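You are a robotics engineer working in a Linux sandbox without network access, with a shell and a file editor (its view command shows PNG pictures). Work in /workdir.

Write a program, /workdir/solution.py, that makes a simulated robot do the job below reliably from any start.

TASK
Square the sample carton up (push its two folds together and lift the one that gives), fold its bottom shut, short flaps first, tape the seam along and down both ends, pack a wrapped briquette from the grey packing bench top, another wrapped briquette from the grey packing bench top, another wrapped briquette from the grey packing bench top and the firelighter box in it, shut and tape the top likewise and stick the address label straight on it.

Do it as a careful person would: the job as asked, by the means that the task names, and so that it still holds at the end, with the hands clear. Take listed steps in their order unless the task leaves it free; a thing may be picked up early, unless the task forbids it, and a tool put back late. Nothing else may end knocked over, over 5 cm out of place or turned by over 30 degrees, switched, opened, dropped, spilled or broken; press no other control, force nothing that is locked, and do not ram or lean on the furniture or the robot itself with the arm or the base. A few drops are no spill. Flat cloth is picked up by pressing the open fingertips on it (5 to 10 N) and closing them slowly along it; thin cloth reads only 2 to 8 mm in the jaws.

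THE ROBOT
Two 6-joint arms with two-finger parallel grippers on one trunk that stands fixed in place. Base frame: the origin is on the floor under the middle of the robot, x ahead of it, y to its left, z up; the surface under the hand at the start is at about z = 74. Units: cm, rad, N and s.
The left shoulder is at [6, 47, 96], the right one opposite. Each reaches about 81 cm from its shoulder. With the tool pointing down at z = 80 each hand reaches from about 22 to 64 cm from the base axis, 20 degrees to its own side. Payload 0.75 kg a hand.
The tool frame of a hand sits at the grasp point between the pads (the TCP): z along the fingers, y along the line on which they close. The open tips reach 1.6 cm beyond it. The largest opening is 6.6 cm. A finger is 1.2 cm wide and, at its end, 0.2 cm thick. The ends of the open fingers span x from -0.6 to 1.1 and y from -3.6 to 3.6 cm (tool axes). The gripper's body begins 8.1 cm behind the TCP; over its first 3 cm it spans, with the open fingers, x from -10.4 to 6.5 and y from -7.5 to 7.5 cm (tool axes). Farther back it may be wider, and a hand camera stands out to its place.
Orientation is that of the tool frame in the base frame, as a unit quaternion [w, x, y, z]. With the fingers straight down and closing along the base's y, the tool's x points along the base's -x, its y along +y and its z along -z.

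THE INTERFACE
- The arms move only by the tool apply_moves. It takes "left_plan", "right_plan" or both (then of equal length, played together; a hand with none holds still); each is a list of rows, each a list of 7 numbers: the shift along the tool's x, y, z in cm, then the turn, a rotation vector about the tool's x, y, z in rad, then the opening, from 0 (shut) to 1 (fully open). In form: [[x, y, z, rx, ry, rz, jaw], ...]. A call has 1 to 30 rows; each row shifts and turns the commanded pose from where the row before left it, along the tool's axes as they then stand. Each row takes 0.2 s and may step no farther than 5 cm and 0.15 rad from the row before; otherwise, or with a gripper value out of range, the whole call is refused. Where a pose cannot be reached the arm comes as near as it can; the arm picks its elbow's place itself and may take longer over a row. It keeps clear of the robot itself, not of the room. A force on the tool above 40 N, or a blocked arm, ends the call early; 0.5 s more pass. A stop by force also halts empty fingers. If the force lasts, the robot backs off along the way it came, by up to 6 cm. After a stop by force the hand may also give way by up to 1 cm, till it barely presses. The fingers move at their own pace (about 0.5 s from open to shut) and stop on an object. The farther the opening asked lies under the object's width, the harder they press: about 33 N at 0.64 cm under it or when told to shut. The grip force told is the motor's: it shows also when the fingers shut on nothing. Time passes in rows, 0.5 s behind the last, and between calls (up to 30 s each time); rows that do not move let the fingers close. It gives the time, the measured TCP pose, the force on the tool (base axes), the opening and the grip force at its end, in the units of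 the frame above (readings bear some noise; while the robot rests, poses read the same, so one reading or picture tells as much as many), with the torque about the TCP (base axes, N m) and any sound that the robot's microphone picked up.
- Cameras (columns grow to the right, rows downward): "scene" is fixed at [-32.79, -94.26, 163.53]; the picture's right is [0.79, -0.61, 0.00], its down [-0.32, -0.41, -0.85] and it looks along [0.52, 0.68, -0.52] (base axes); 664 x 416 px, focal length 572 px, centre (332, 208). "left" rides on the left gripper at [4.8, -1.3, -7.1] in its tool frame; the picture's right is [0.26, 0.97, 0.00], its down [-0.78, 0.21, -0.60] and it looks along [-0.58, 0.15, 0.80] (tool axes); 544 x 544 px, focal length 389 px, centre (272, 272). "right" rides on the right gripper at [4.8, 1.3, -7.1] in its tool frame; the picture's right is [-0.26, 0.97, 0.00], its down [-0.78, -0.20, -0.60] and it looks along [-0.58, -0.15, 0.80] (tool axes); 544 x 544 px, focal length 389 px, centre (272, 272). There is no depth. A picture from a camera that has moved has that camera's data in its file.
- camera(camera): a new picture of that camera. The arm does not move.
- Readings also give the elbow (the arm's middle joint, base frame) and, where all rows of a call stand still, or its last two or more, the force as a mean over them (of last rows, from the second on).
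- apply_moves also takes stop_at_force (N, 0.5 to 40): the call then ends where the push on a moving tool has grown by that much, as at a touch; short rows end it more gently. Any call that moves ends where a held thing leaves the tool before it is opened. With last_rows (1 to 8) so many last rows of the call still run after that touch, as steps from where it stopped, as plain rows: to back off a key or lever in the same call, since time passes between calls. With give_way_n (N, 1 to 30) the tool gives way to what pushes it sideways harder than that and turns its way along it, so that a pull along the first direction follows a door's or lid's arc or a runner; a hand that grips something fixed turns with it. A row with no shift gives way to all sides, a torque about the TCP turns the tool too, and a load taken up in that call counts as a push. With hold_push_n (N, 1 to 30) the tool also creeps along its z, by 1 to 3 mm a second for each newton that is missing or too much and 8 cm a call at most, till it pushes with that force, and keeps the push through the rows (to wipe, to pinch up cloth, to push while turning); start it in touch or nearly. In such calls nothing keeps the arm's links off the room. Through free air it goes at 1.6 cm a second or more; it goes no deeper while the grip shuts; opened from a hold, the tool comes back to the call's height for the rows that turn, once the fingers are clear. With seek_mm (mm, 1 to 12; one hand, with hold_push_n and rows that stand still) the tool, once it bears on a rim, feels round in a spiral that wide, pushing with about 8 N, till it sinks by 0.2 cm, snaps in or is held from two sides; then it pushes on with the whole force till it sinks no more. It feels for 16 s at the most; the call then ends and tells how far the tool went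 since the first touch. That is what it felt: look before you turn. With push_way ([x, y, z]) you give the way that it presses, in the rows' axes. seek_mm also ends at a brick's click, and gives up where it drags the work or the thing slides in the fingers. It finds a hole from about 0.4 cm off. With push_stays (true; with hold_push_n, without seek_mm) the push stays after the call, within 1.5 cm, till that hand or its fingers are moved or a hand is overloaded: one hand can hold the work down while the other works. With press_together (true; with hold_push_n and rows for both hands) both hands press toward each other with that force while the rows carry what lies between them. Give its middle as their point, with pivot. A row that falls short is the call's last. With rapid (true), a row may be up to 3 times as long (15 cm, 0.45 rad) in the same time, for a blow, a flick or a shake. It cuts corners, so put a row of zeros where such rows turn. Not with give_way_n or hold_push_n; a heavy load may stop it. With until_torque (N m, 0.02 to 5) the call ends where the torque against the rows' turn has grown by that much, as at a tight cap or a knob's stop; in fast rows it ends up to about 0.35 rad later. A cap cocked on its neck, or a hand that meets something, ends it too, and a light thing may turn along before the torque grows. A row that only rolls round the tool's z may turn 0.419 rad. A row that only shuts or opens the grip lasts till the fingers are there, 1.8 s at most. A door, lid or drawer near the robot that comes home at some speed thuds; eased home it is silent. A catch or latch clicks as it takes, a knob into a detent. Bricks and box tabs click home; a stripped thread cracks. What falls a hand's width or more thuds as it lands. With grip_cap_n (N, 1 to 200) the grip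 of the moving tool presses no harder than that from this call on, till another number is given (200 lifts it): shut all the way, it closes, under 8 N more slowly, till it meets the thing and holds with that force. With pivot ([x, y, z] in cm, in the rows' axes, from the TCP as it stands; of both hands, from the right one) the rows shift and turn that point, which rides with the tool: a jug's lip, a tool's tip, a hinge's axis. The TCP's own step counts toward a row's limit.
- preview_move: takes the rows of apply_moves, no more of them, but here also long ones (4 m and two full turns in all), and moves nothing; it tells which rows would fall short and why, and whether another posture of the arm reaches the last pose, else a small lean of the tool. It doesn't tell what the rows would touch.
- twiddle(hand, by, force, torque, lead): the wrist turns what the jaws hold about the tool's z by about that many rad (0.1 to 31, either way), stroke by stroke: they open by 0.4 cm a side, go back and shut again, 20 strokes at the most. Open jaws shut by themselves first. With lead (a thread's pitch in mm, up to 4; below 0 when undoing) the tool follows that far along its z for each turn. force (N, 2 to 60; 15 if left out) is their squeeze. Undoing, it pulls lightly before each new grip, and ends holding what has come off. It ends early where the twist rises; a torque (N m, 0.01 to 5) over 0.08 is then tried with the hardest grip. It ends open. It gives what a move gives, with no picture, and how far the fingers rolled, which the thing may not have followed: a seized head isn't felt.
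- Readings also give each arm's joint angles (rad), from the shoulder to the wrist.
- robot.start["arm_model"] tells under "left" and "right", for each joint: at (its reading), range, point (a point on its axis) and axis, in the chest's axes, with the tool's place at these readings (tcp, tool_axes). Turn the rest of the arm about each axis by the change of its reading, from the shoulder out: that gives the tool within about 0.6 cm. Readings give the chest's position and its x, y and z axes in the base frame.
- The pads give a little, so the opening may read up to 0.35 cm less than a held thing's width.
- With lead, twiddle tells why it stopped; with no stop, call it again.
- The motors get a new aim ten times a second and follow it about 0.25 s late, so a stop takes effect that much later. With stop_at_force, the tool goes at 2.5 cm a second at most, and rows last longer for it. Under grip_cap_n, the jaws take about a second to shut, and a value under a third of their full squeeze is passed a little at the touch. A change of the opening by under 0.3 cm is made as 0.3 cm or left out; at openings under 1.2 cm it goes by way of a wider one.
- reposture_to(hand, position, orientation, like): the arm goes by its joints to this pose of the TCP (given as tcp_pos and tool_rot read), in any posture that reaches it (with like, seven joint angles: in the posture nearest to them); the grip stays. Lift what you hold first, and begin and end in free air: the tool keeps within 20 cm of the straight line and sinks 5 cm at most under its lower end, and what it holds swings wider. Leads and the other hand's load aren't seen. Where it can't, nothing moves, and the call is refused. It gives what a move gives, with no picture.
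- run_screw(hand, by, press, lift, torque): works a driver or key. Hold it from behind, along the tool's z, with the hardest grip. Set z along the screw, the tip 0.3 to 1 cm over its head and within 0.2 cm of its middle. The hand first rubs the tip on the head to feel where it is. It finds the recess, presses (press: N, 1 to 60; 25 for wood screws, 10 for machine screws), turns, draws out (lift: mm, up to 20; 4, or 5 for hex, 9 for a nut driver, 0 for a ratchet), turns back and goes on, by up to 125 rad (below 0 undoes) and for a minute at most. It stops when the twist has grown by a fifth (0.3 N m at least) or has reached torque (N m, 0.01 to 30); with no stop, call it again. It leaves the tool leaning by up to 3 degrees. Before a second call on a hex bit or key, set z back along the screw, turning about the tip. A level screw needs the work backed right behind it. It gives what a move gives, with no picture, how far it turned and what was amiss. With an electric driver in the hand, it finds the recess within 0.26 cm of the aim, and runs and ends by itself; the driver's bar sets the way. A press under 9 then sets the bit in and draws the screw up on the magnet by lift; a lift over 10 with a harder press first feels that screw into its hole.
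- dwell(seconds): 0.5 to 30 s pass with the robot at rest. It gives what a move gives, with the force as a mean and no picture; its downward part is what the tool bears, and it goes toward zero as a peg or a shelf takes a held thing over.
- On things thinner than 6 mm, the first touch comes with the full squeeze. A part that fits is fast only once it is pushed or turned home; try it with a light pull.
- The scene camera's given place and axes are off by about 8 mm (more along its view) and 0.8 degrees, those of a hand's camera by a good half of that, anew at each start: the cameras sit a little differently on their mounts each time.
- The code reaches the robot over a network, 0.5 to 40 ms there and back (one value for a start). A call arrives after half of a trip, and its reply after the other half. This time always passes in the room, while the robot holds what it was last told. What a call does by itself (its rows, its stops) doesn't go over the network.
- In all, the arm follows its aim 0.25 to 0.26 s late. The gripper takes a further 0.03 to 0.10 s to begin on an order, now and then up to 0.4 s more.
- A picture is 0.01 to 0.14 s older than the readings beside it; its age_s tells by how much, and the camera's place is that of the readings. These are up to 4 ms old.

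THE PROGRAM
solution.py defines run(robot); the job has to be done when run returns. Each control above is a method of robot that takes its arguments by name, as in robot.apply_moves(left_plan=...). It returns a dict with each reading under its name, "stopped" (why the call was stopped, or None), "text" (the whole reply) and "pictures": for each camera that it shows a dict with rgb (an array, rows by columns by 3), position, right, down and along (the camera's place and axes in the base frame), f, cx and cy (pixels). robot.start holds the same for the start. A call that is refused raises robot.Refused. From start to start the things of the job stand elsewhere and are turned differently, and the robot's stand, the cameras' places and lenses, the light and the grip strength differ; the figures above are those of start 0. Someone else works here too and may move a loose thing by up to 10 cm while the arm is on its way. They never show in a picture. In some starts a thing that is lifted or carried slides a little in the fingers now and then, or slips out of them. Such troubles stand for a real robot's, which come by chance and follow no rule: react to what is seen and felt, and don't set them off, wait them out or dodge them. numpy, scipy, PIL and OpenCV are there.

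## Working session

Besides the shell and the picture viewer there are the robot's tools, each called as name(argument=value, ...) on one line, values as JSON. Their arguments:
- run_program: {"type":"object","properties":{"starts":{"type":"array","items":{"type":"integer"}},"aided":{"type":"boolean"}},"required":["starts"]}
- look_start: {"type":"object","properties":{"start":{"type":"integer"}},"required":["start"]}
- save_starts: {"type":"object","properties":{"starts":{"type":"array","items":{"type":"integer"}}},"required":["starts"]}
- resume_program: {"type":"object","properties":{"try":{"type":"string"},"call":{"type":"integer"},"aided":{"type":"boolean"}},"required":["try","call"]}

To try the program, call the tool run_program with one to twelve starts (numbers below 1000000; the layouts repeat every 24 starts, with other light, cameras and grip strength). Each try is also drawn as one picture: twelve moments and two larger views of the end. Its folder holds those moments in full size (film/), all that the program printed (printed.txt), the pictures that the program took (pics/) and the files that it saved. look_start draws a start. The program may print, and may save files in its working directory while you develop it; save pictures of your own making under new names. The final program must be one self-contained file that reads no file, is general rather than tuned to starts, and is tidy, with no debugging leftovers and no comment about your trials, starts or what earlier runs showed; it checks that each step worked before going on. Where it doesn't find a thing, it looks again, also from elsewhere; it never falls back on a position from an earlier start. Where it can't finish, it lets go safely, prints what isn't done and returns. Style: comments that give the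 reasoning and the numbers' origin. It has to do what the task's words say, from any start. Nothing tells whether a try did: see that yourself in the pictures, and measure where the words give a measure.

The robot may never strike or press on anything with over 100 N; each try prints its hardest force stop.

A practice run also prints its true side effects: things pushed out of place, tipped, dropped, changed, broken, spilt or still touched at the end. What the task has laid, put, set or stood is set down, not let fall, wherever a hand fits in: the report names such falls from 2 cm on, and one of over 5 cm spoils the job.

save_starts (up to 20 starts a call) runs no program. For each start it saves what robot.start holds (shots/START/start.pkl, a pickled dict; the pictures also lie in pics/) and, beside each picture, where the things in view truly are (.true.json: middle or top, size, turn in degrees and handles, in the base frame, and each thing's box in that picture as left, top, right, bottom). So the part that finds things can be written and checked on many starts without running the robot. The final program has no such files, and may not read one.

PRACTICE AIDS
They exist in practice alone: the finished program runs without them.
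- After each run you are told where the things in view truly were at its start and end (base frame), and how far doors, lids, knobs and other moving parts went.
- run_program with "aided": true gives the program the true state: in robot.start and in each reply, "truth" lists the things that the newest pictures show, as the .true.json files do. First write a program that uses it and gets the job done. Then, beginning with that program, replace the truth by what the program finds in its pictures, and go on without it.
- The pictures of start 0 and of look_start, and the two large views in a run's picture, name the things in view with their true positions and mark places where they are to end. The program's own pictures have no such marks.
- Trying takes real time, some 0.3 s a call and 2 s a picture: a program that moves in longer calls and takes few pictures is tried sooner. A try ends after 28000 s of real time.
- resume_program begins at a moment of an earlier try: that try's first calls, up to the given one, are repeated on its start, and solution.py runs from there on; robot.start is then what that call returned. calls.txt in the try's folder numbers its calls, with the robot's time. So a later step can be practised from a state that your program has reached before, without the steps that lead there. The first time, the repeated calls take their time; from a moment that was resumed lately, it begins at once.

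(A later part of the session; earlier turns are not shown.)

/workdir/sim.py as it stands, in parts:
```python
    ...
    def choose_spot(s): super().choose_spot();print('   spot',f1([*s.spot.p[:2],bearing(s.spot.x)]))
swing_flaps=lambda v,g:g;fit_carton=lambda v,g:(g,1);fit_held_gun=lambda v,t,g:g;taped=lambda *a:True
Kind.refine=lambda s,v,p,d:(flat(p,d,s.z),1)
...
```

```bash
cd /workdir; cat src2/g_look.py src2/h_ways.py src2/i_hand.py
```

```text
# ----------------------------------------------------------------------------------------------
# Looking for the things
# ----------------------------------------------------------------------------------------------

def camera_pose(picture):
    return Pose(picture["position"], axes(picture["along"], x=picture["right"]))


class Looker(Mover):
    def __init__(self, robot):
        super().__init__(robot)
        self.things = {}  # the poses of the loose things on the bench
        self.front = self.usable = None  # the bench's front edge, and its free part on the map
        self.carton = None
        self.carton_was = []  # what else the carton may be like, if the last move of it failed

    def shoot(self, hand):
        arm, other = self.arms[hand], OTHER[hand]
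        picture = self.robot.camera(camera=hand)["pictures"][hand]
        # The picture's own pose is newer than the last move's readings.
        read = camera_pose(picture) @ arm.mount.inv()
        q = Arm(hand).solve(read.p[None], read.R[None], self.joints(hand)[3])[0]
        return View(picture, arm, q, self.opening(hand), self.hull(other, self.joints(other)))

    def viewpoint(self, hand, at, eye, roll):
        """The open hand's pose that shows `at` above the picture's middle, clear of the fingers."""
        arm = self.arms[hand]
        sight = axes(arm.camera.z - .2 * arm.camera.y, x=X)
        R = axes(at - eye, x=unit(arm.shoulder - eye) - Z) @ about(Z, roll) @ sight.T
        return {hand: [Aim(placed(R, arm.camera.p, eye), OPEN)]}

    def look(self, hand, at, eye):
        """A picture of a place from `eye`, or from as near to that as there is room."""
        easy = vec(28, 25 * self.arms[hand].side, 114)

        def way(part, roll):
            return self.viewpoint(hand, at, eye + part * (easy - eye), roll)

        options = itertools.product((0, .15, .3, .5, .75, 1), (0, 35, -35, 70, -70))
        self.begin(way(*self.choose("look", options, way, enough=2.5)))
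        self.wait(.5)
        return self.shoot(hand)

    def overview(self, x=37):
        """Pictures of the whole bench from above."""
        return [self.look(hand, vec(x, y, BENCH), vec(x - 9, eye, 115))
                for hand, y, eye in (("left", 62, 53), ("left", 34, 35), ("left", 8, 14),
                                     ("right", 0, -7), ("right", -20, -24), ("right", -40, -41))]

    def circle(self, hand, at):
        """Pictures of a place from seven postures that differ as much as the room allows."""
        postures, chosen, views = [], [self.arms[hand].q], []
        self.park(OTHER[hand])
        for eye in self.random.uniform((19, -30, 98), (55, 60, 122), (600, 3)):
            if 27 < norm(eye - at) < 55 and unit(eye - at)[2] > .5:
                room, paths = self.rate(self.viewpoint(hand, at, eye, self.random.uniform(-150, 150)), 3)
                postures += list(paths[hand]) if room > 3 else []
        for _ in range(min(7, len(postures))):
            apart = norm((np.array(postures)[:, None] - chosen) * vec(2, 2, 2, 1, 1.5, .6))
            chosen.append(postures[apart.min(1).argmax()])
        del chosen[0]
        while chosen:
            with contextlib.suppress(Trouble):  # one posture less does no harm
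                self.travel(hand, chosen.pop(norm(chosen - self.arms[hand].q).argmin()))
                self.wait(.5)
                views.append(self.shoot(hand))
        return views

    def survey(self):
        """Calibrate the arms on the flat carton, and find everything."""
        # Till more is known, keep above all that may stand on the bench and before the leaflet.
        self.world["room"] = [block(Pose(), (x, y, 0), (150, 150, z)) for x, y, z in
                              ((0, -150, 88), (56, -150, 102), (75, -150, 200), (-50, 68, 200))]
        for hand in HANDS:
            if self.arms[hand].mount is None:
                mount = self.where(hand).inv() @ camera_pose(self.robot.start["pictures"][hand])
                self.arms[hand].mount = self.arms[hand].camera = mount
        for hand in HANDS:
            self.settle(hand)
        self.park("right")
        views = self.overview(37 + self.random.uniform(-2, 2))
        for arm in self.arms.values():  # the bench makes up the bluer half of these pictures
            tones = np.hstack([view.tones()[:2, view.free > 0] for view in views if view.arm is arm])
            arm.cast = np.median(tones[:, tones[0] < np.median(tones[0])], axis=1)
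        guess = find_flat_carton(views)
        for hand in HANDS[::-1]:
            views += self.circle(hand, vec(guess[0], guess[1], BENCH))
        self.note_carton(calibrate(list(self.arms.values()), views, guess))
        self.front, self.usable, fixed = find_room(views)
        self.world.update(fixed)
        for name in KINDS:
            self.note(name, KINDS[name].find(views, self.free_cells(name)))
        for name in KINDS:
            if name not in self.things:
                self.seek(name)

    def note(self, name, pose):
        """Record where a thing lies on the bench, or with None that it is not there."""
        self.things.pop(name, None)
        self.world.pop(name, None)
        if pose is not None:
            self.things[name], self.world[name] = pose, KINDS[name].blocks(pose)

    def note_carton(self, carton, *instead):
        self.carton, self.carton_was, self.world["carton"] = carton, list(instead), carton.panels()

    def boxes(self, *but):
        return [box for name, boxes in self.world.items() if name not in ("bench", *but) for box in boxes]

    def free_cells(self, name, distance=1.5):
        return self.usable & away_from(self.boxes(name), distance)

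    def seek(self, name):
        """Look for a thing all over the bench, then from other places."""
        for x in (40, 32):
            self.note(name, KINDS[name].find(self.overview(x), self.free_cells(name)))
            if name in self.things:
                return
        raise Trouble(f"the {name} is not to be seen")

    def see(self, name, hand):
        """Look at a thing again: it may have rolled, or someone may have moved it."""
        for height, radius in ((27, 13), (41, 24)) if name in self.things else ():
            p = self.things[name].p
            view = self.look(hand, p, p + height * Z + 8 * unit(self.arms[hand].shoulder - p))
            pose = KINDS[name].find([view], self.free_cells(name) & (norm((MAP - p)[..., :2]) < radius))
            if pose is not None:
                return self.note(name, pose)
        return self.seek(name)

    def see_carton(self):
        """Look at the carton from both ends, and from higher up if it is not as expected."""
        lid, views, guesses = self.carton.lid, [], [self.carton] + self.carton_was
        busy = [hand for hand, arm in self.arms.items() if len(arm.load) or arm.push.any()]

        def refit(guess):
            return fit_carton(views, swing_flaps(views, fit_carton(views, guess)[0]))

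        for eyes in (((-28, -6, 17), (24, 11, 19)), ((-26, 4, 30), (8, 14, 34))):
            views += [self.look(hand, self.carton.pose.p, lid @ eye + 12 * (self.carton.skew < 9) * Z)
                      for hand, eye in zip(HANDS[::-1], eyes) if hand not in busy]
            fits = [refit(guess) for guess in guesses]
            if max(share for _, share in fits) < .7:
                fits += [refit(place_carton(views, guess)) for guess in guesses]
            carton, share = max(fits, key=lambda found: found[1])
            if share > (.7 if len(views) < 3 else .5):
                self.note_carton(carton)
                return views
        raise Trouble("the carton is not to be made out")


# ----------------------------------------------------------------------------------------------
# Ways of the hands on the carton. All angles are in degrees.
# ----------------------------------------------------------------------------------------------

BALL = FINGER[0, :3] * vec(1, 0, 1)  # the middle of the shut fingertips' round end
TOE, HEEL = vec(-.3, 0, 1.6), vec(.8, 0, 1.6)  # the tips' edges; the heel is on the camera's side


def lean(toward, degrees):
    """Tool axes with the fingers leaning from straight down, and the camera underneath."""
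    return axes(toward * sin(degrees) - Z * cos(degrees), y=np.cross(Z, toward))


def poke(point, toward, degrees, roll, force=(0, 0, 0)):
    """The aim that has the shut fingertips at a point.

    Hard presses are made with the tips edge-on: pressed flatwise, a thin tip catches in the card.
    """
    return Aim(placed(lean(heading(toward), degrees) @ about(Z, roll), BALL, point), 0, force)


def squaring_ways(carton, *first_leans):
    """Each hand sets both fingertips against a fold; the right fold is the one that gives.

    The creases keep only a little over half of a bend, so the carton is rocked onto its lower
    crease and pushed on to 156 degrees. Each stage is the skew, then (along, up, lean) for each
    hand. The fingers taper by 20 degrees, so at that lean their side is upright.
    """
    def rocked(skew, rock, left, right, spare=.2):
        return (skew, (LENGTH * (cos(rock) - .5) + spare, LENGTH * sin(rock) + .2, left),
                (-LENGTH / 2 - WIDTH * cos(skew - rock) - spare, WIDTH * sin(skew - rock) - .7, right))

    fold, up = LENGTH / 2 + WIDTH / 2 * cos(carton.skew), max(WIDTH * sin(carton.skew) - .7, .1)
    stop = (fold + .6, .05, 0)
    stages = [(180, (fold + .9, 5, 0), (-fold - 1.2, up + 5, 0)), (180, stop, (-fold - 1.2, up, 0)),
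              (5, stop, (-16.3, .1, 0)), (20, stop, (-14.9, 6, 0)), (36, stop, (-13.9, 9.5, 0)),
              rocked(53, 8, 30, 18), rocked(80, 18, 40, 30), rocked(100, 23, 48, 35),
              rocked(116, 26, 48, 35), rocked(126, 36, 50, 40), rocked(136, 46, 52, 45),
              *[rocked(90 + rock, rock, 52, 48) for rock in (56, 66, 56, 41, 25)],
              rocked(100, 10, 50, 40), rocked(92, 2, 50, 40, 2.5), rocked(98, 8, 50, 40, 4)]
    middle, x = flat(carton.pose.p, 0).p + .35 * Z, carton.pose.x
    return {hand: [Aim(placed(lean(-side * x, max(tilt, first)), TOE,
                              middle + along * x + up * Z), OPEN)
                   for along, up, tilt in (stage[side] for stage in stages if stage[0] > carton.skew)]
            for hand, side, first in zip(HANDS, (1, -1), first_leans)}


def turning_way(carton, goal, degrees, hand, spin_, first, last):
    """One hand's part in lifting the carton between its short walls and rolling it to `goal`.

    The open fingertips press with 10 N, enough for the packed carton's 4.5 N. They stand `spin_`
    round from the walls' level, and rock on the wall from the `first` slope to the `last`, which
    keeps the hand above the bench at both ends.
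    """
    side, start, up = 1 if hand == "left" else -1, carton.pose, about(X, spin_) @ Z
    rest, outline = rotvec(goal.R @ (start.R @ about(X, degrees)).T), carton.at(Pose()).points()

    def hold(pose, t, out=0.0, force=0):
        slope = first + (last - first) * t
        R = axes(-side * X * cos(slope) - up * sin(slope), x=-up)
        on_wall = placed(R, TOE if slope > 0 else HEEL, side * (LENGTH / 2 + BOARD + out) * X)
        return Aim(pose @ on_wall, OPEN, -side * force * pose.x)

    way = [hold(start, 0, 2.5), hold(start, 0), hold(start, 0, force=10)]
    for t in np.linspace(0, 1, max(abs(degrees) // 15, 2) + 1):
        pose = Pose(start.p + (goal.p - start.p) * t, rot(rest * t) @ start.R @ about(X, degrees * t))
        lift = BENCH + 1.7 - (pose @ outline)[:, 2].min()
        if abs(degrees) > 90:  # the gripper's mount swings through underneath
            lift = max(lift, BENCH + 14 * min(1, 1.5 - t) - pose.p[2])
        way.append(hold(pose + lift * Z, t, force=10))
    return way + [hold(goal, 1, force=10), hold(goal, 1), hold(goal, 1, 2.5)]


def short_flap_way(carton, i, most, roll):
    """Push a short flap in, halfway up, and follow it back. The hand steepens as the flap dips."""
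    inward = bearing(carton.wall(i)[0].y)
    way = [poke(carton.flap(carton.up, i, a) @ (0, -.8, 4), inward, np.interp(a, (0, most), (50, 151 - most)), roll)
           for a in (-25, 0, 20, 45, 70, 90, 101, most, 101, 90, 70, 50)]
    return way + [way[-1].pose.back(4) + 3 * Z]


def crease_way(carton, i, way_round, stages):
    """The jaws astride a short wall, the inner one on its flap. Stages: (inward, up, opening).

    Leaning by 11 degrees lifts the gripper's mount over the long flap.
    """
    frame = carton.wall(i)[0]
    R = axes(-Z, y=way_round * frame.y) @ about(Y, -11)
    crease = frame.p + SHORT_HINGE * Z - 1.6 * unit(R[:, 0] * vec(1, 1, 0))
    return [Aim(placed(R, (TOE + HEEL) / 2, crease + inward * frame.y + up * Z), gap)
            for inward, up, gap in stages]


def hook(carton, i, way, degrees, slant, roll, force=0):
    """The shut fingers lie over a long flap's edge to draw it in (way 1) or out (-1).

    They meet an upright flap with their slope, so that part of the force goes down into the bench
    and the light carton does not slide. `slant` turns them in that slope's plane.
    """
    ahead, bent = way * carton.wall(i)[0].y, way * degrees
    slope = min(np.interp(bent, (-40, 0, 50, 90), (8, 38, 38, 22)), 38 if way > 0 else 25)
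    tilt, between = slope - 20, max(slope - bent, 0)  # the fingers taper by 20 degrees
    R = about(ahead * cos(slope) - Z * sin(slope), slant) @ lean(-ahead, tilt) @ about(Z, roll)
    flap = carton.flap(carton.up, i, degrees)
    off = .65 + (FLAP - 5.8) * math.tan(math.radians(min(between, 52)))
    point = flap @ (0, -BOARD / 2 - way * off, 5.8) - 5.5 * carton.pose.x  # where both hands reach
    return Aim(placed(R, BALL, point), 0, force * (way * flap.y * cos(between) - flap.z * sin(between)))


def hook_way(carton, i, goal, slant, roll):
    now, way = carton.flaps[carton.up][i], np.sign(goal)
    aims = [hook(carton, i, way, a, slant, roll) for a in np.linspace(now, goal, 9)]
    behind = aims[0].pose - 1.8 * way * carton.wall(i)[0].y
    return [Aim(behind + 4 * Z, 0), behind, *aims, aims[-1].pose + 8 * Z]


def pinch_way(carton, i, degrees, height, roll):
    """The jaws take a long flap, opposite to where `hook` meets the other one, and press it down."""
    flap, x = carton.flap(carton.up, i), carton.pose.x
    R = axes(x * sin(degrees) - flap.z * cos(degrees), y=np.cross(flap.z, x)) @ about(Z, roll)
    return [Aim(placed(R, BALL, flap @ (0, -BOARD / 2, height + up) - 5.5 * x), gap, -force * Z)
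            for up, gap, force in ((5, 4, 0), (0, 4, 0), (0, 4, 0), *[(0, 0, 0)] * 4, (0, 0, 20))]


def packing_ways(lid, n, hold, way_round):
    """The goods go side by side across the floor, which leaves the short flaps room to dip.

    Upright, the gripper's rail fits only over the middle 6 cm. So the briquettes go down there and
    are swung along the floor, each pushing the one before on. Stages: (along, up, roll).
    """
    down, there = (((2, 3.5, 0), (5.5, 2.6, 20)), ((-1.5, 3.2, 0), (3.8, 2.6, 10)),
                   ((-3.5, 3.2, -8), (-.3, 2.3, 0)), ((-5.8, 4, -20), (-5.8, 3, -20)))[n]
    return {"left": [Aim(lid @ Pose((along, 0, up - 2 * LID), about(Y, -roll) @ about(Z, way_round)) @ hold.pose, 0)
                     for along, up, roll in ((down[0], 20, down[2]), down, there)]}


# The gun is held across the handle, next to its head, which is as near as the fingers get to its
# weight (3.5 N). The roller's radius is 1.15 cm.
GUN_HOLD = Aim(Pose((6, 0, 1), lean(-X, -3)), 5.5)
GUN_ROLLER, GUN_MIDDLE = vec(23.1, -3.7, 0), vec(11.5, 1, 0)
# The roller's tracks, as (along the seam, above its height on the lid, the gun's tilt ahead, force
# along, force up). Tape sticks from about 5 N on. Unrolling it makes the roller trail by over 1 cm,
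# so it is lifted well past each edge before it presses again. Each leg ends with such a new press.
END = LENGTH / 2 + BOARD + 1.15
READY = ((9, 9, 15, 0, 0),)
TO_FAR_WALL = ((10, 0, 15, 1.5, -7), (13.5, 0, 18, 1.5, -2), (14.5, .5, 30, 1, 0), (14, .5, 72, 1, 0),
               (13.6, -2.9, 75, 0, -1), (END, -2.9, 75, 0, -1), (END, -2.9, 75, -5.5, -1))
TACK = (((-1, 4, 25, 0, 0), (-1, 0, 25, 0, 0), (-1, 0, 25, 0, -7)), TO_FAR_WALL)
STRIP = (((-13, 9, -5, 0, 0), (-14.7, 4, -35, 0, 0), (-14.2, -6.1, -35, 0, 0), (-END, -6.1, -35, 0, 0),
          (-END, -6.1, -35, 5.5, 0)),
         ((-END, -1.6, -35, 5.5, 1), (-12.6, -1.6, -35, 0, 1), (-12.8, 1.6, -20, 0, 1), (-9.3, 1.3, 5, 1, 0),
          (-9.3, 0, 5, 1, 0), (-9.3, 0, 5, 1, -7)), TO_FAR_WALL)
TAIL = -5.9  # the roller's height that gives the leaflet's 5 cm of tape down the far wall
AWAY = ((16, TAIL, 45, 0, 0), (20, 9, 45, 0, 0))


def gun_way(lid, in_hand, track):
    """The left hand's way for a track of the roller; in_hand is the gun's pose in the tool frame."""
    way = []
    for along, up, tilt, push, lift in track:
        gun = placed(about(lid.y, tilt) @ axes(lid.y, x=-Z), GUN_ROLLER, lid @ (along, 0, up + 1.15))
        tool = gun @ in_hand.inv()
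        aim = Aim(tool, 0, push * lid.x + lift * Z, in_hand @ GUN_ROLLER)
        aim.push += Aim(tool, 0, 3.5 * Z, in_hand @ GUN_MIDDLE).push
        # The pads twist by 3.5 degrees for each N m.
        aim.pose = tool.turned(about(lid.y, .035 * aim.push[3:] @ lid.y), tool.p)
        way.append(aim)
    return way


def nip(label, way_round, along=0.0, up=0.0, slope=20, gap=None):
    """The fingertips above and below a label's pose, 1 cm in from its end."""
    R = axes(label.x * cos(slope) - Z * sin(slope), y=way_round * Z)
    return Aim(placed(R, (TOE + HEEL) / 2, label @ (along - 4.7, 0, up)), gap)


def peeling_way(label, way_round):
    return [nip(label, way_round, -2.8, 1, gap=3), nip(label, way_round),
            *[nip(label, way_round, *at, gap=0) for at in ((0, 2.5), (-1, 4), (-3, 6), (-5, 9))]]


def laying_way(label, way_round):
    """The label hangs by 34 degrees, so its far end sticks first; the hand swings down round that."""
    return [*[nip(label, way_round, *at, gap=0) for at in
              ((1.7, 10), (1.7, 6.5), (1.5, 5), (.7, 3.5, 22), (.2, 2, 25), (0, 1, 27))],
            *[nip(label, way_round, *at, 27, 1.2) for at in ((0, 1.3), (-5.3, 1.3), (-6, 5))]]


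# ----------------------------------------------------------------------------------------------
# Picking things up and setting them down
# ----------------------------------------------------------------------------------------------

def holds(degrees, along, roll, gap):
    """Aims on a briquette or the box, both ways round: leaning along it, off its middle, rolled."""
    return [Aim(Pose(R=about(X, roll)) @ Pose((side * along, 0, .7), lean(side * X, degrees)), gap)
            for side in (1, -1)]


def all_holds(name, leans, rolls):
    """Where the fully open jaws have no room, 1.4 cm more than the thing's width must do."""
    return [hold for gap in (OPEN, KINDS[name].width + 1.4) for roll in rolls for grasp in leans
            for hold in holds(*grasp, roll, gap)]


def twisted(hold, degrees):
    return Aim(hold.pose @ Pose(R=about(Z, degrees)), hold.gap)


def grasp_way(pose, hold):
    return [Aim(pose @ hold.pose + up * Z, hold.gap) for up in (7, 0)]


class Handler(Looker):
    def __init__(self, robot):
        super().__init__(robot)
        self.held = {}  # for each hand that holds a thing: its name, the hold, where it came from

    def burden(self, hand, name=None, hold=None):
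        """Count a thing in with a hand's hull, or with no name take it off."""
        spheres = np.zeros((0, 4)) if name is None else KINDS[name].spheres
        centres = (hold.pose if hold else Pose()).inv() @ spheres[:, :3]
        self.arms[hand].load = np.column_stack([centres, spheres[:, 3]])

    def fits(self, hand, name, pose, hold):
        """Whether the hand has room to take a thing at this pose, or to let go of it."""
        ways = {hand: grasp_way(pose, hold)}
        return self.rate(ways, .4, ignore=(name,), poke=("bench",))[0] > .4

    def check_hold(self, hand):
        name = self.held[hand][0]
        if abs(self.opening(hand) - KINDS[name].width) > .7:
            raise Trouble(f"the {name} is not in the hand")

    def pick(self, hand, name, hold):
        kind, pose = KINDS[name], self.things[name]
        self.begin({hand: grasp_way(pose, hold)})
        self.wait(.5)
        now, share = kind.refine([self.shoot(hand)], pose.p, bearing(pose.x))
        if share < .3 or norm(now.p - pose.p) > 1.5:
            raise Trouble(f"the {name} is no longer where it was")
        self.go(step=1.5, rest=2, **{hand: now @ hold.pose})
        self.held[hand] = name, hold, now
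        self.grip(hand, 0)
        self.check_hold(hand)
        self.note(name, None)
        self.burden(hand, name, hold)
        self.go(step=1, **{hand: now @ hold.pose + 7 * Z})
        self.check_hold(hand)

    def let_go(self, hand, spare):
        """Open by just so much, lest a finger push the thing or its neighbours."""
        name = self.held.pop(hand)[0]
        self.burden(hand)
        self.grip(hand, min(KINDS[name].width + spare, OPEN))

    def put(self, hand, pose):
        name, hold, _ = self.held[hand]
        self.follow({hand: grasp_way(pose + .1 * Z, Aim(hold.pose))}, step=1.2, rest=2)
        self.check_hold(hand)
        self.let_go(hand, 1.4)
        self.note(name, pose)
        self.go(**{hand: self.aim(hand) + 7 * Z})

    def places(self, name, near, keep_out):
        """Free places for a thing, the nearest first, well inside the bench since it may roll."""
        free = self.usable & (MAP[..., 0] > self.front + 2.5) & away_from(self.boxes(name) + keep_out, 4.6)
        cells = MAP[::3, ::3][(free & (MAP[..., 0] > self.front + 6))[::3, ::3]]
        for p in cells[np.argsort(norm(cells - near * vec(1, 1, 0)))]:
            for degrees in (-30, 0, -60, 30):
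                ends = np.int32((p + np.outer((-1, 1), 4 * heading(degrees)) - MAP[0, 0]) / CELL + .5)
                if (ends[:, :2] < free.shape).all() and free[ends[:, 0], ends[:, 1]].all():
                    yield flat(p, degrees, KINDS[name].z)

    def shift(self, name, hands, places):
        """Move a thing to the first of the places at which one of the hands can set it down."""
        options = all_holds(name, ((0, 0), (15, 0), (30, 0), (15, -3), (15, 3)), (0, 10, -10, 20, -20))
        grasps = [(hand, hold) for hand in hands for hold in itertools.islice(
            (hold for hold in options if self.fits(hand, name, self.things[name], hold)), 6)]
        for place in places if grasps else ():
            for (hand, hold), pose in itertools.product(grasps, (place, place @ Pose(R=about(Z, 180)))):
                if norm((pose.p - self.arms[hand].shoulder)[:2]) < 58 and self.fits(hand, name, pose, hold):
                    self.pick(hand, name, hold)
                    return self.put(hand, pose)
        raise Trouble(f"there is no room to move the {name}")

    def nearer_hand(self, name):
        return "left" if name in self.things and self.things[name].p[1] > 0 else "right"

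    def recover(self):
        """After trouble: stop pressing, put back what is held, and get the hands clear."""
        for hand in HANDS:
            self.settle(hand)
        for hand, (name, hold, origin) in list(self.held.items()):
            try:
                self.check_hold(hand)
            except Trouble:  # it will be looked for under the hand
                self.let_go(hand, OPEN)
                self.note(name, flat((self.where(hand) @ hold.pose.inv()).p, bearing(origin.x), origin.p[2]))
            else:
                self.put(hand, origin)
        for hand in HANDS:
            self.retreat(hand)
```

```bash
cd /workdir; cat src2/z_dev.py exp/dv.py; sed -i 's/^fit_carton=lambda v,g:(g,1);/swing_flaps=lambda v,g:g;fit_carton=lambda v,g:(g,1);/' sim.py; time bash simall
```

```text
# ---- development hooks (never part of the final file)
import pickle, time, copy
np.set_printoptions(precision=2, suppress=True, linewidth=170)
def plain(o):
    if isinstance(o,Pose): return ('Pose',o.p,o.R)
    if type(o).__name__ in globals() and hasattr(o,'__dict__') and type(o).__module__==Pose.__module__: return ('Obj',type(o).__name__,plain(o.__dict__))
    if isinstance(o,dict): return {k:plain(v) for k,v in o.items()}
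    if isinstance(o,(list,tuple)): return type(o)(plain(v) for v in o)
    return copy.deepcopy(o)
def unplain(o):
    if isinstance(o,tuple) and len(o)==3 and isinstance(o[0],str):
        if o[0]=='Pose': return Pose(o[1],o[2])
        if o[0]=='Obj':
            x=object.__new__(globals()[o[1]]);x.__dict__.update(unplain(o[2]));return x
    if isinstance(o,dict): return {k:unplain(v) for k,v in o.items()}
    if isinstance(o,(list,tuple)): return type(o)(unplain(v) for v in o)
    return o
class Spy:
    def __init__(s,robot):
        s._r=robot;s.start=robot.start;s.Refused=robot.Refused;s.n=0;s.log=[];s.pics=[];s.states={};s.job=None;s.truth={};s.verbose=True
        s.take(robot.start)
    def take(s,r):
        s.fresh={}
        for t in r.get('truth') or []: s.fresh.setdefault(t['name'].replace('sample carton ',''),t)
        s.truth.update(s.fresh)
    def __getattr__(s,name):
        def call(**kw):
            r=getattr(s._r,name)(**kw);s.n+=1;j=s.job
            s.states[s.n]=plain({k:v for k,v in j.__dict__.items() if k not in('robot','reply','views','shots')})
            if name=='camera':
                pic=dict(r['pictures'][kw['camera']]);s.take(r)
                pic.update(cam=kw['camera'],n=s.n,truth=r.get('truth'),read={k:v for k,v in j.reply.items() if k not in('pictures','truth','text','arm_model')});s.pics.append(pic)
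            else:
                s.log.append((s.n,name,{k:v for k,v in r.items() if k not in('pictures','truth','text')}))
                extra={k:v for k,v in r.items() if not k.startswith(('left_','right_','chest')) and k not in('t','text','truth','pictures','stopped') and 'allow' not in k and 'stop' not in k}
                for h in HANDS:
                    if h+'_plan' in kw and (s.verbose or r['stopped'] or extra):
                        a=j.arms[h];m=a.tool(np.delete(r[h+'_joint angles'],2));c=a.tool()
                        print(f'#{s.n} {h[0]}',c.p.round(1),'d',(m.p-c.p).round(1),'r%.1f'%np.degrees(norm(rotvec(m.R.T@c.R))),'F',np.round(r[h+'_ft_force']),'g',r[h+'_finger_gap'],(r['stopped'] or '')[:90],extra or '')
                if name=='reposture_to' and s.n>2: print(f'#{s.n} reposture',kw['hand'],np.array(j.reply[kw['hand']+'_joint angles'])-kw['like'])
            return r
        return call
def angles(j,*cams):
    s=j.robot;T={}
    for c in cams: s.camera(camera=c);T.update(s.fresh)
    if not cams: T=s.fresh
    s.last=T
    d={''.join(w[0] for w in k.split()[:2]):t['now'] for k,t in T.items() if 'now' in t}
    w=d.pop('bw',None);w=None if w is None else round(180-w,1);w=d.pop('lw',w);w=d.pop('rw',w)
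    print('   #%d wall'%s.n,w,' '.join(f'{k}={v:.0f}' for k,v in sorted(d.items(),key=lambda kv:kv[0][::-1])),*[(t.get('centre',t.get('top')),t.get('yaw'),t.get('tilt')) for k,t in T.items() if k in('sample carton',)])
STATE=None
def run(robot):
    spy=Spy(robot);j=spy.job=globals().get('Job',Mover)(spy)
    try:
        if STATE:
            spy.n=STATE[0];j.__dict__.update(unplain(STATE[1]))
            for a in j.arms.values(): a.__dict__.setdefault('push',np.zeros(6))
            if 'left_tcp_pos' not in j.reply: j.reply=spy.dwell(seconds=.5)
        main(j)
    finally: pickle.dump(dict(log=spy.log,pics=spy.pics,states=spy.states),open('log.pkl','wb'))
def usecal(j,st=18):
    C={18:(([.12,.1,-.3,.07,.72,2.3],[.14,.03,-.18]),([.39,.06,.18,-1.08,-.07,1.4],[.13,-.1,-.18]))}[st]
    for h,c in zip(HANDS,C): j.arms[h].offset=np.radians(c[0]);j.arms[h].shift=vec(*c[1])
NAMES=('front','left','back','right')
def truecarton(T,old=None):
    sk=[T[k]['now'] if k!='back wall' else 180-T[k]['now'] for k in('left wall','right wall','back wall') if k in T]
    C=Carton(Pose(),np.mean(sk) if sk else old.skew if old else 90);A=[];B=[];DA=[];DB=[]
    for i,k in enumerate(NAMES):
        f=C.wall(i)[0];w=T.get(k+' wall' if i else 'sample carton')
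        if w: A.append(f.p-.15*f.y);B.append(w['centre'])
        if w and i: DA.append(-Z);DB.append(w['axis'])
        for e,n in((BOTTOM,'bottom'),(TOP,'top')):
            t=T.get(f'{k} {n} flap');C.flaps[e][i]=t['now'] if t else np.nan
            if t: g=C.flap(e,i);A+=[g.p-.15*f.y,g.p-.15*f.y+3.8*g.z];B+=[t['pivot'],t['centre']];DA.append(-g.x);DB.append(t['axis'])
    A=np.array(A);B=np.array(B,float)
    R=Rotation.align_vectors(np.vstack([B-B.mean(0),5*np.array(DB)]),np.vstack([A-A.mean(0),5*np.array(DA)]))[0].as_matrix()
    C.pose=Pose(B.mean(0)-R@A.mean(0),R);return C
def why(j,ways,touch=(),ignore=(),poke=()):
    rows=interpolate({h:j.aims(h,w) for h,w in ways.items()},2.5,.2);H={};out='';paths=j.rate(ways,99)[1]
    for h,(P,R,g,_) in rows.items():
        Q=paths[h];low=JOINT_LOW.copy();low[2]=ELBOW_OFFSET+.3;m=np.minimum(Q-low,JOINT_HIGH-Q);k=np.unravel_index(m.argmin(),m.shape)
        out+=f' {h[0]}/{len(Q)}:'+(f' joint{k[1]} r{k[0]} {20*m.min():.1f};' if m.min()<.05 else '')+(f' wrist {wrist_room(Q):.1f};' if wrist_room(Q)<1 else '');c,r=H[h]=j.hull(h,Q,g)
        for n,b in j.world.items():
            if n in ignore: continue
            d=box_distance(c,b)-r
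            if n in touch: d[:,:FINGERS]=99;d[:,FINGERS+len(BODY)+9:]=99
            if n in poke: d[:,[0,len(FINGER)]]=99
            k=np.unravel_index(d.argmin(),d.shape)
            if d.min()<1: out+=f' {n} r{k[0]} s{k[1]} {d.min():.1f};'
    if len(H)==2:
        (c,r),(c2,r2)=H['left'],H['right'];d=norm(c[:,:,None]-c2[:,None])-r[:,None]-r2-1;k=np.unravel_index(d.argmin(),d.shape)
        if d.min()<1: out+=f' apart {[int(v) for v in k]} {d.min():.1f}'
    return out
def fl(v): return '['+' '.join('%.0f'%x for x in v)+']'
def f1(v): return '['+' '.join('%.1f'%x for x in v)+']'
class Job(Job):
    k=0;loud=1
    def shoot(s,hand):
        v=super().shoot(hand);s.robot.acc={**s.robot.__dict__.get('acc',{}),**s.robot.fresh};return v
    def choose(s,what,options,make,*a,**kw):
        options=list(options);kinds={k:v for k,v in kw.items() if k in('touch','poke','ignore')};quiet=what=='look' or GOODS[0] in kw.get('ignore',())
        try: o=super().choose(what,options,make,*a,**kw)
        except Trouble:
            if not quiet and options: o=max(options,key=lambda o:s.rate(make(*o),**kinds)[0]);print('  NO ROOM',what,[x for x in o if not isinstance(x,Aim)],why(s,make(*o),**kinds))
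            raise
        r=0 if quiet else s.rate(make(*o),**kinds)[0]
        if not quiet and (s.loud>1 or s.loud and r<-.3): print('  ',what,[x for x in o if not isinstance(x,Aim)],'%.1f'%r,why(s,make(*o),**kinds))
        return o
    def see_carton(s):
        s.robot.acc={}
        try: return super().see_carton()
        finally:
            C=s.carton;t=''
            if any('flap' in k for k in s.robot.acc):
                T=truecarton(s.robot.acc,C);t='err '+f1([*(C.pose.p-T.pose.p),bearing(C.pose.x)-bearing(T.pose.x)])+' true %.0f '%T.skew+fl(T.flaps[C.up or 1])+(' TILT %.2f'%T.pose.z[2] if .02<abs(T.pose.z[2])<.999 else '')
            if s.loud: print(f'  #{s.robot.n} carton',f1([*C.pose.p[:2],bearing(C.pose.x)]),'%.0f'%C.skew,fl(C.flaps[C.up or 1]),'sh %.2f'%LAST[0],t)
    def see(s,name,hand):
        super().see(name,hand);P=s.things[name];key={'tape gun':'red tape gun','label':'address label'}.get(name,name if 'box' in name else 'wrapped briquette')
        T=[t for t in (s.robot.pics[-1]['truth'] or []) if t['name']==key] if s.robot.pics else [];e=''
        if T: t=min(T,key=lambda t:norm(P.p-t['centre']));e='err '+f1([*(P.p-t.get('handles',[t['centre']])[0])[:2],(bearing(P.x)-t['yaw']+45)%90-45])
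        if s.loud: print(f'  #{s.robot.n} {name}',f1([*P.p[:2],bearing(P.x)]),e)
LAST=[0]
_fc=fit_carton
def fit_carton(v,g):
    r=_fc(v,g);k=id(v[-1]);LAST[:]=[max(r[1],LAST[0]) if LAST[-1] is v[-1] else r[1],v[-1]];return r
_fg=fit_held_gun
def fit_held_gun(v,t,g):
    r=_fg(v,t,g);N=GUN_HOLD.pose.inv();print('   in hand',f1(r@GUN_ROLLER-N@GUN_ROLLER),f1(np.degrees(rotvec(r.R@N.R.T))));return r
UPTO=99;VERB=()
def main(j):
    S=j.steps()
    while j.k<min(len(S),UPTO):
        s=j.robot;s.verbose=j.k in VERB;s.states[s.n]=plain({k:v for k,v in j.__dict__.items() if k not in('robot','reply')})
        if j.loud: print(f'== {j.k} {S[j.k][0]} @{s.n} t={j.reply["t"]}')
        if not j.attempt(*S[j.k]): print('GAVE UP');return
        j.k+=1
    for h in HANDS: j.park(h)
    print('END',j.robot.n,j.reply['t'])
def trace(j,lid,tag=''):
    s=j.robot;s.camera(camera='scene');T=s.fresh;o=f'#{s.n} {tag}'
    t=T.get('red tape gun')
    if t and 'left' in j.held:
        W=j.where('left');a,b=W.inv()@t['handles'][0],W.inv()@t['centre'];N=GUN_HOLD.pose.inv()
        R=Rotation.align_vectors([b-a],[N.R@vec(9.34,1.7,0)])[0].as_matrix();G=lid.inv()@W@Pose(a,R@N.R)
        o+=' roller '+f1(G@GUN_ROLLER-1.15*Z)+' tilt %.0f'%np.degrees(np.arctan2(-G.x[0],-G.x[2]))+' inh '+f1(np.degrees(rotvec(R)))
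    if any('flap' in k for k in T):
        C=truecarton(T,j.carton);o+=' C '+f1([*(lid.inv()@C.lid.p),bearing(C.pose.x)-bearing(lid.x)])+fl(C.flaps[C.up or 1])
    print(o,'F',fl(np.array(j.reply['left_ft_force'])@lid.R),'g%.2f'%j.opening('left'),j.heard)
def traced(cls):
    class T(cls):
        def go(s,step=2.,turn=.1,rest=0,**w):
            if s.k in TRACE and list(w)==['left'] and 'left' in s.held and s.arms['right'].push.any() and isinstance(w['left'],list):
                heard='';lid=s.carton.lid
                for a in w['left']:
                    super().go(step,turn,rest,left=[a]);heard+=s.heard;G=lid.inv()@a.pose@s.held['left'][1].pose.inv()
                    trace(s,lid,f1((G@GUN_ROLLER-1.15*Z)[::2])+fl((a.push[:3]@lid.R)[::2]))
                s.heard=heard
            else: super().go(step,turn,rest,**w)
    return T
TRACE=();Job=traced(Job)
#### start 24
   spot [35.0 25.0 66.0]
   shift first [38 6] [32 -10 0]
   shift third [32 14] [37 -18 0]
   drag [41 38 119] [29 35 119]
   drag [29 35 119] [34 28 88]
FAIL tack the bottom shut the left arm cannot reach along its way
GAVE UP
#### start 25
   spot [36.0 22.0 69.0]
   shift first [34 -4] [37 -19 0]
   drag [34 23 52] [35 20 52]
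   drag [35 20 52] [36 20 67]
END 535 135.8
#### start 26
   spot [38.0 18.0 66.0]
   shift third [26 -6] [25 -28 -60]
   drag [37 16 55] [37 16 67]
  NO ROOM fold a long flap [0, 0]  l/17: joint2 r0 -6.0; r/17: robot r0 s17 0.3;
FAIL fold the top's long flaps there is no room to fold a long flap
GAVE UP
#### start 27
   spot [36.0 19.0 69.0]
   shift third [26 -3] [30 -34 30]
   drag [40 23 102] [37 20 88]
END 526 125.5
#### start 28
   spot [34.0 18.0 72.0]
   drag [36 19 61] [36 18 67]
END 512 131.8
#### start 30
   spot [38.0 15.0 63.0]
   shift third [26 -8] [25 -36 -60]
   drag [32 14 127] [36 12 88]
  NO ROOM fold a long flap [0, 0]  l/17: joint2 r0 -5.9; r/17: robot r0 s17 0.3;
FAIL fold the top's long flaps there is no room to fold a long flap
GAVE UP
#### start 31
   spot [36.0 23.0 66.0]
   shift secon [34 7] [52 -13 0]
   shift third [34 16] [34 84 30]
   drag [54 33 107] [32 35 107]
   drag [32 35 107] [35 28 88]
   shift first [42 -4] [32 0 -30]
   shift secon [52 -13] [32 0 -30]
   shift firel [40 -16] [32 0 -30]
END 539 114.9
#### start 33
   spot [34.0 26.0 72.0]
FAIL make room there is no place to square the carton
GAVE UP
#### start 39
   spot [34.0 25.0 72.0]
FAIL make room there is no room to move the third briquette
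GAVE UP
#### start 44
   spot [34.0 18.0 72.0]
   shift first [28 -4] [42 -24 30]
   drag [31 22 64] [35 20 74]
FAIL fold the top's long flaps the left arm cannot reach along its way
GAVE UP
real	0m45.626s
user	1m23.062s
sys	0m0.276s
```

```bash
cd /workdir; ls -ld --time-style=full-iso runs/06[0-4]* runs/07* | awk '{print $7,$9}'; ls -l --time-style=full-iso runs/062_start24 runs/062_start44| head -30; tail -2 runs/062_start24/calls.txt; cat d2.py; cat tmp/lay.py; ./py tmp/lay.py
```

```text
11:20:12.676756196 runs/060_start18
11:22:20.884760882 runs/061_start18
11:26:49.872770714 runs/062_start24
11:27:36.416772415 runs/062_start25
11:27:33.712772316 runs/062_start26
11:26:44.032770500 runs/062_start27
11:27:11.520771505 runs/062_start28
11:27:18.436771758 runs/062_start30
11:26:56.428770953 runs/062_start31
11:26:57.396770989 runs/062_start33
11:27:07.084771343 runs/062_start39
11:26:58.080771014 runs/062_start44
11:52:04.472826071 runs/063_start27
12:04:11.640852649 runs/064_start27
13:06:06.268988415 runs/070_start27
13:18:02.145014580 runs/071_start27
13:28:35.717037736 runs/072_start27
13:35:12.085052223 runs/073_start27
13:37:34.521057429 runs/074_start27
13:42:06.233067360 runs/075_start27
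13:57:47.129101749 runs/076_start27
runs/062_start24:
total 19244
-rw-r--r-- 1 agent agent     1444 1970-01-01 00:00:00.000000000 +0000 calls.txt
drwxr-xr-x 2 agent agent     4096 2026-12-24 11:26:49.836770712 +0000 film
-rw-r--r-- 1 agent agent  1547736 1970-01-01 00:00:00.000000000 +0000 film.png
-rw-r--r-- 1 agent agent 18086063 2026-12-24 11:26:40.468770370 +0000 log.pkl
drwxr-xr-x 2 agent agent     4096 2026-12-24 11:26:32.415880295 +0000 pics
-rw-r--r-- 1 agent agent       18 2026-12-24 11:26:02.640768987 +0000 printed.txt
-rw-r--r-- 1 agent agent    52825 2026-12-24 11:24:58.818084754 +0000 solution.py

runs/062_start44:
total 19196
-rw-r--r-- 1 agent agent     1486 1970-01-01 00:00:00.000000000 +0000 calls.txt
drwxr-xr-x 2 agent agent     4096 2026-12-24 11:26:58.068771013 +0000 film
-rw-r--r-- 1 agent agent  1489658 1970-01-01 00:00:00.000000000 +0000 film.png
-rw-r--r-- 1 agent agent 18093415 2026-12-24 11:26:48.300770656 +0000 log.pkl
drwxr-xr-x 2 agent agent     4096 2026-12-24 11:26:40.260242987 +0000 pics
-rw-r--r-- 1 agent agent       18 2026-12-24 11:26:02.084768967 +0000 printed.txt
-rw-r--r-- 1 agent agent    52825 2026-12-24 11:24:58.002505702 +0000 solution.py
69 133.2 s apply_moves
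70 134.7 s apply_moves
import glob,pickle,sys,json
from PIL import Image,ImageDraw
for _f in sorted(glob.glob('/workdir/src2/*.py'))+['/workdir/exp/dv.py']: exec(compile(open(_f).read(),_f,'exec'))
def load(run,st='*'):
    return pickle.load(open(glob.glob(f'/workdir/runs/{int(run):03d}_start{st}')[0]+'/log.pkl','rb'))
def sheet(ims,cols,name='a.png',scale=1.,labels=None):
    ims=[cv2.resize(np.ascontiguousarray(i),None,fx=scale,fy=scale,interpolation=cv2.INTER_AREA if scale<1 else cv2.INTER_CUBIC) for i in ims]
    h=max(i.shape[0] for i in ims);w=max(i.shape[1] for i in ims);S=np.zeros((h*-(-len(ims)//cols),w*cols,3),np.uint8)
    for k,i in enumerate(ims):
        if i.ndim==2: i=np.dstack([i]*3)
        if labels: cv2.putText(i,str(labels[k]),(3,14),0,.5,(0,255,0),1)
        S[k//cols*h:k//cols*h+i.shape[0],k%cols*w:k%cols*w+i.shape[1]]=i
    Image.fromarray(S).save('/workdir/tmp/'+name)
class Fake:
    class Refused(Exception): pass
def jobat(run,call,st='*'):
    L=load(run,st);r=Fake();r.start=[x[2] for x in L['log'] if x[0]<=call][-1]
    j=object.__new__(globals().get('Job',Mover));Mover.__init__(j,r);j.__dict__.update(unplain(L['states'][call]));return j
def mkviews(run,st,j=None,sel=None):
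    L=load(run,st);V=[]
    arms=j.arms if j else unplain(L['states'][max(L['states'])])['arms']
    for p in L['pics']:
        h=p['cam']
        if h=='scene' or (sel and not sel(p)): continue
        r=p['read'];q=lambda h:np.delete(r[h+'_joint angles'],2);o=OTHER[h]
        if arms[h].camera is None: arms[h].camera=arms[h].tool(q(h),False).inv()@Pose(p['position'],axes(p['along'],x=p['right']))
        v=View(p,arms[h],q(h),r[h+'_finger_gap'],arms[o].spheres(q(o),r[o+'_finger_gap']));v.truth=p['truth'];v.n=p['n'];v.pic=p;V.append(v)
    return V
def masked(v):
    im=v.rgb.copy();im[cv2.morphologyEx(v.free,cv2.MORPH_GRADIENT,np.ones((3,3)))>0]=(0,255,0);return np.clip(im,0,255).astype(np.uint8)
def prep(V):
    arms=[[v.arm for v in V if v.arm.hand==h][0] for h in HANDS]
    for a in arms:
        a.mount=a.camera;T=np.hstack([v.tones()[:2,v.free>0][:,::50] for v in V[:6] if v.arm is a]);a.cast=np.median(T[:,T[0]<np.median(T[0])],1)
    return arms
def truths(V):
    T={};B={}
    for v in V:
        for t in v.truth or []:
            if t['name']=='wrapped briquette': B[tuple(t['centre'])]=t
            else: T[t['name'].replace('sample carton ','')]=t
    return T,list(B.values())
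def draw(v,solids,im=None,col=(255,0,255)):
    im=masked(v) if im is None else im
    for s in solids: cv2.polylines(im,[cv2.convexHull(np.int32((v.project(s)*8).round()))],True,col,1,cv2.LINE_AA,3)
    return im
def calviews(run,st):
    import os
    f=f'/workdir/tmp/cv{run}_{st}.pkl';V=mkviews(run,st);arms=prep(V)
    for v in V:
        T=Pose(v.pic['position'],axes(v.pic['along'],x=v.pic['right']))@v.arm.mount.inv();v.q=v.arm.solve(T.p[None],T.R[None],v.q[3])[0];v.place()
    if os.path.exists(f):
        A,x=pickle.load(open(f,'rb'))
        for a,b in zip(arms,unplain(A)): a.__dict__.update(b.__dict__)
        for v in V: v.place();v.mask()
    else:
        x=calibrate(arms,V,find_flat_carton(V[:6]))[0];pickle.dump((plain(arms),x),open(f,'wb'))
    T,B=truths(V);C=truecarton(T);F=flat(x[:2],x[2],0)@flat(C.pose.p,bearing(C.pose.x),0).inv()
    return V,T,B,F,x[:3]
def ortho(V,frame,a,b,res=.1):
    us,vs=np.meshgrid(np.arange(-a,a,res),np.arange(b,-b,-res));P=frame@np.stack([us,vs,us*0],-1)
    def q(v):
        u=v.project(P[::10,::10]).astype(np.float32);return cv2.remap(v.free,u,None,cv2.INTER_NEAREST).mean()+unit(v.pose.p-frame.p)[2]*.7
    v=max(V,key=q);u=v.project(P).astype(np.float32);t=v.tones();t[2]-=np.median(t[2][v.free>0]);t[:2]-=v.arm.cast[:,None,None]
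    return cv2.remap(v.rgb,u,None,cv2.INTER_LINEAR).astype(np.uint8),cv2.remap(np.float32(t.transpose(1,2,0).copy()),u,None,cv2.INTER_LINEAR),us,vs
def plan_view(j,extra=(),s=4):
    im=np.full((150*s,80*s,3),255,np.uint8);P=lambda p:np.int32(np.c_[(p[:,0]-10)*s,(95-p[:,1])*s])
    for x in range(20,90,10): cv2.line(im,((x-10)*s,0),((x-10)*s,150*s),(225,)*3);cv2.putText(im,str(x),((x-10)*s,150*s-3),0,.3,(0,0,0))
    for y in range(-50,100,10): cv2.line(im,(0,(95-y)*s),(80*s,(95-y)*s),(225,)*3);cv2.putText(im,str(y),(0,(95-y)*s),0,.3,(0,0,0))
    cv2.line(im,(int((j.front-10)*s),0),(int((j.front-10)*s),150*s),(0,150,0))
    for n,B in list(j.world.items())+[('x',extra)]:
        if n in('bench','robot'): continue
        for b in B: cv2.polylines(im,[cv2.convexHull(P(corners_of(b)))],True,(200,120,0) if n=='carton' else (255,0,255) if n=='x' else (0,0,0))
    return im
import json,glob,pickle,numpy as np
for s in range(24):
    T={};B={}
    for f in glob.glob(f'shots/{s}/pics/*.true.json'):
        J=json.load(open(f));J=J if isinstance(J,list) else J.get('things',J)
        for t in J:
            if t['name']=='wrapped briquette': B[tuple(t['centre'])]=t
            else: T[t['name']]=t
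    def f(n):
        t=T.get(n) if isinstance(n,str) else n
        if t is None: return '      -       '
        c=t.get('centre',t.get('top'));return '(%3.0f,%3.0f,%4.0f)'%(c[0],c[1],t.get('yaw',0))
    t=T.get('sample carton inside');c='      -       '
    if t:
        a=np.radians(t['yaw']);ex=np.array([np.cos(a),np.sin(a)]);ey=np.array([-ex[1],ex[0]]);p=np.array(t['top'][:2])+4.5*ey+7.5*ex;c='(%3.0f,%3.0f,%4.0f)'%(*p,t['yaw'])
    print('%2d'%s,'C',c,'G',f('red tape gun'),'F',f('label feeder'),'Lf',f('carton leaflet'),'Bx',f('firelighter box'),*[f(b) for b in sorted(B.values(),key=lambda t:-t['centre'][1])])
    if s==0: print([(k,v.get('centre',v.get('top')),v.get('size')) for k,v in T.items() if 'bench' in k or 'leaf' in k])
 0 C ( 41, 38, -61) G       -        F       -        Lf       -        Bx ( 49, -9, 163) ( 33, 14, -12) ( 38,  5,  -2) ( 33, -2,  -4)
[]
 1 C ( 34, 22,-129) G       -        F ( 49, -6, -77) Lf       -        Bx ( 47,-29,-163) ( 33, -4,   9) ( 28,-13,  15) ( 26,-24, -24)
 2 C ( 37, 16,-125) G       -        F ( 47,-13, -82) Lf       -        Bx ( 49,-28,-171) ( 27, -6,  -9) ( 29,-14,   6) ( 34,-30, -69)
 3 C ( 41, 23, -78) G       -        F ( 49, -9, -53) Lf       -        Bx ( 40,-24,-141) ( 26, -3, -23) ( 30,-14, -15) ( 28,-25,-136)
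 4 C ( 36, 19,-119) G       -        F ( 47,-11, -96) Lf       -        Bx ( 53,-23,  -9) ( 31,-14,-124) ( 31,-29,  -1) ( 29,-36,  19)
 5 C ( 33, 22, -77) G       -        F ( 48, -8,-107) Lf ( 68, 14, -87) Bx ( 43,-22,   2) ( 27, -2,  12) ( 31,-18,  -5) ( 41,-34,-116)
 6 C ( 32, 14, -53) G       -        F ( 49,-19,-103) Lf ( 71,  3, -91) Bx ( 38,-38, 110) ( 27, -8, -23) ( 26,-18,  23) ( 35,-29, 175)
 7 C ( 54, 33, -73) G       -        F ( 58,  8, -76) Lf       -        Bx ( 40,-16,  70) ( 34, 16, -38) ( 34,  7,   5) ( 42, -4,  -4)
 8 C ( 43, 19, -90) G       -        F ( 45,-10,-108) Lf       -        Bx ( 38,-23,   3) ( 27, -4, -11) ( 30,-14,  30) ( 33,-32,  -8)
 9 C ( 29, 25, -71) G       -        F ( 48,  5, -70) Lf       -        Bx ( 54,-10, 106) ( 34,  1,-118) ( 28,-13,   0) ( 28,-23,  48)
10 C ( 34, 14, -90) G       -        F ( 47,-14, -90) Lf       -        Bx ( 49,-30, -29) ( 27,-12,   0) ( 27,-19,   2) ( 37,-29,  75)
11 C ( 34, 24, -90) G ( 36, 57,  10) F ( 47, -4, -90) Lf ( 69, 24, -90) Bx ( 52,-16,  -2) ( 27, -2,   0) ( 27, -9,   2) ( 45,-26,   3)
12 C ( 37, 20,-127) G       -        F ( 45, -7, -74) Lf       -        Bx ( 50,-21, -63) ( 26, -3,  18) ( 29,-13,  -8) ( 29,-25, -16)
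13 C ( 34, 19, -90) G       -        F ( 47,-10, -90) Lf       -        Bx ( 40,-24, -35) ( 27, -6,   0) ( 27,-14,   2) ( 27,-21,   4)
14 C ( 34, 19, -90) G       -        F       -        Lf       -        Bx ( 48,-29, -64) ( 27, -6,   0) ( 27,-14,   2) ( 27,-21,   4)
15 C ( 34, 29, -90) G       -        F ( 47,  0, -90) Lf       -        Bx ( 47,-19, 122) ( 36, -1,  89) ( 27, -4,   2) ( 33,-12, 172)
16 C ( 38, 25, -93) G       -        F       -        Lf       -        Bx ( 51,-24,  -6) ( 27,  1,   0) ( 31, -8,  29) ( 28,-19,   4)
17 C ( 38, 21, -81) G       -        F ( 48, -6, -94) Lf       -        Bx ( 44,-32, -60) ( 32, -4,   6) ( 29,-17, -23) ( 43,-19, 153)
18 C ( 34, 14, -90) G       -        F ( 47,-14, -90) Lf       -        Bx ( 46,-27, 174) ( 27,-12,   0) ( 27,-19,   2) ( 27,-26,   4)
19 C ( 35, 15,-109) G       -        F ( 48, -9, -72) Lf       -        Bx ( 53,-23,  28) ( 28, -7,   3) ( 26,-18, -12) ( 38,-26, 114)
20 C ( 31, 22,-116) G       -        F       -        Lf ( 63, 20, -90) Bx ( 50,-28,  41) ( 27, -5,-161) ( 34,-14, -13) ( 26,-22,  -3)
21 C ( 38, 37, -95) G       -        F       -        Lf       -        Bx ( 49, -3, -15) ( 34, 15,  20) ( 40,  6, -11) ( 40,-14, -13)
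22 C ( 34, 29, -90) G       -        F ( 47,  0, -90) Lf       -        Bx ( 39,-18, -83) ( 27,  4,   0) ( 27, -4,   2) ( 27,-11,   4)
23 C ( 34, 24, -90) G       -        F ( 47, -4, -90) Lf ( 69, 24, -90) Bx ( 44,-24, 160) ( 27, -2,   0) ( 32, -9,-177) ( 27,-16,   4)
```

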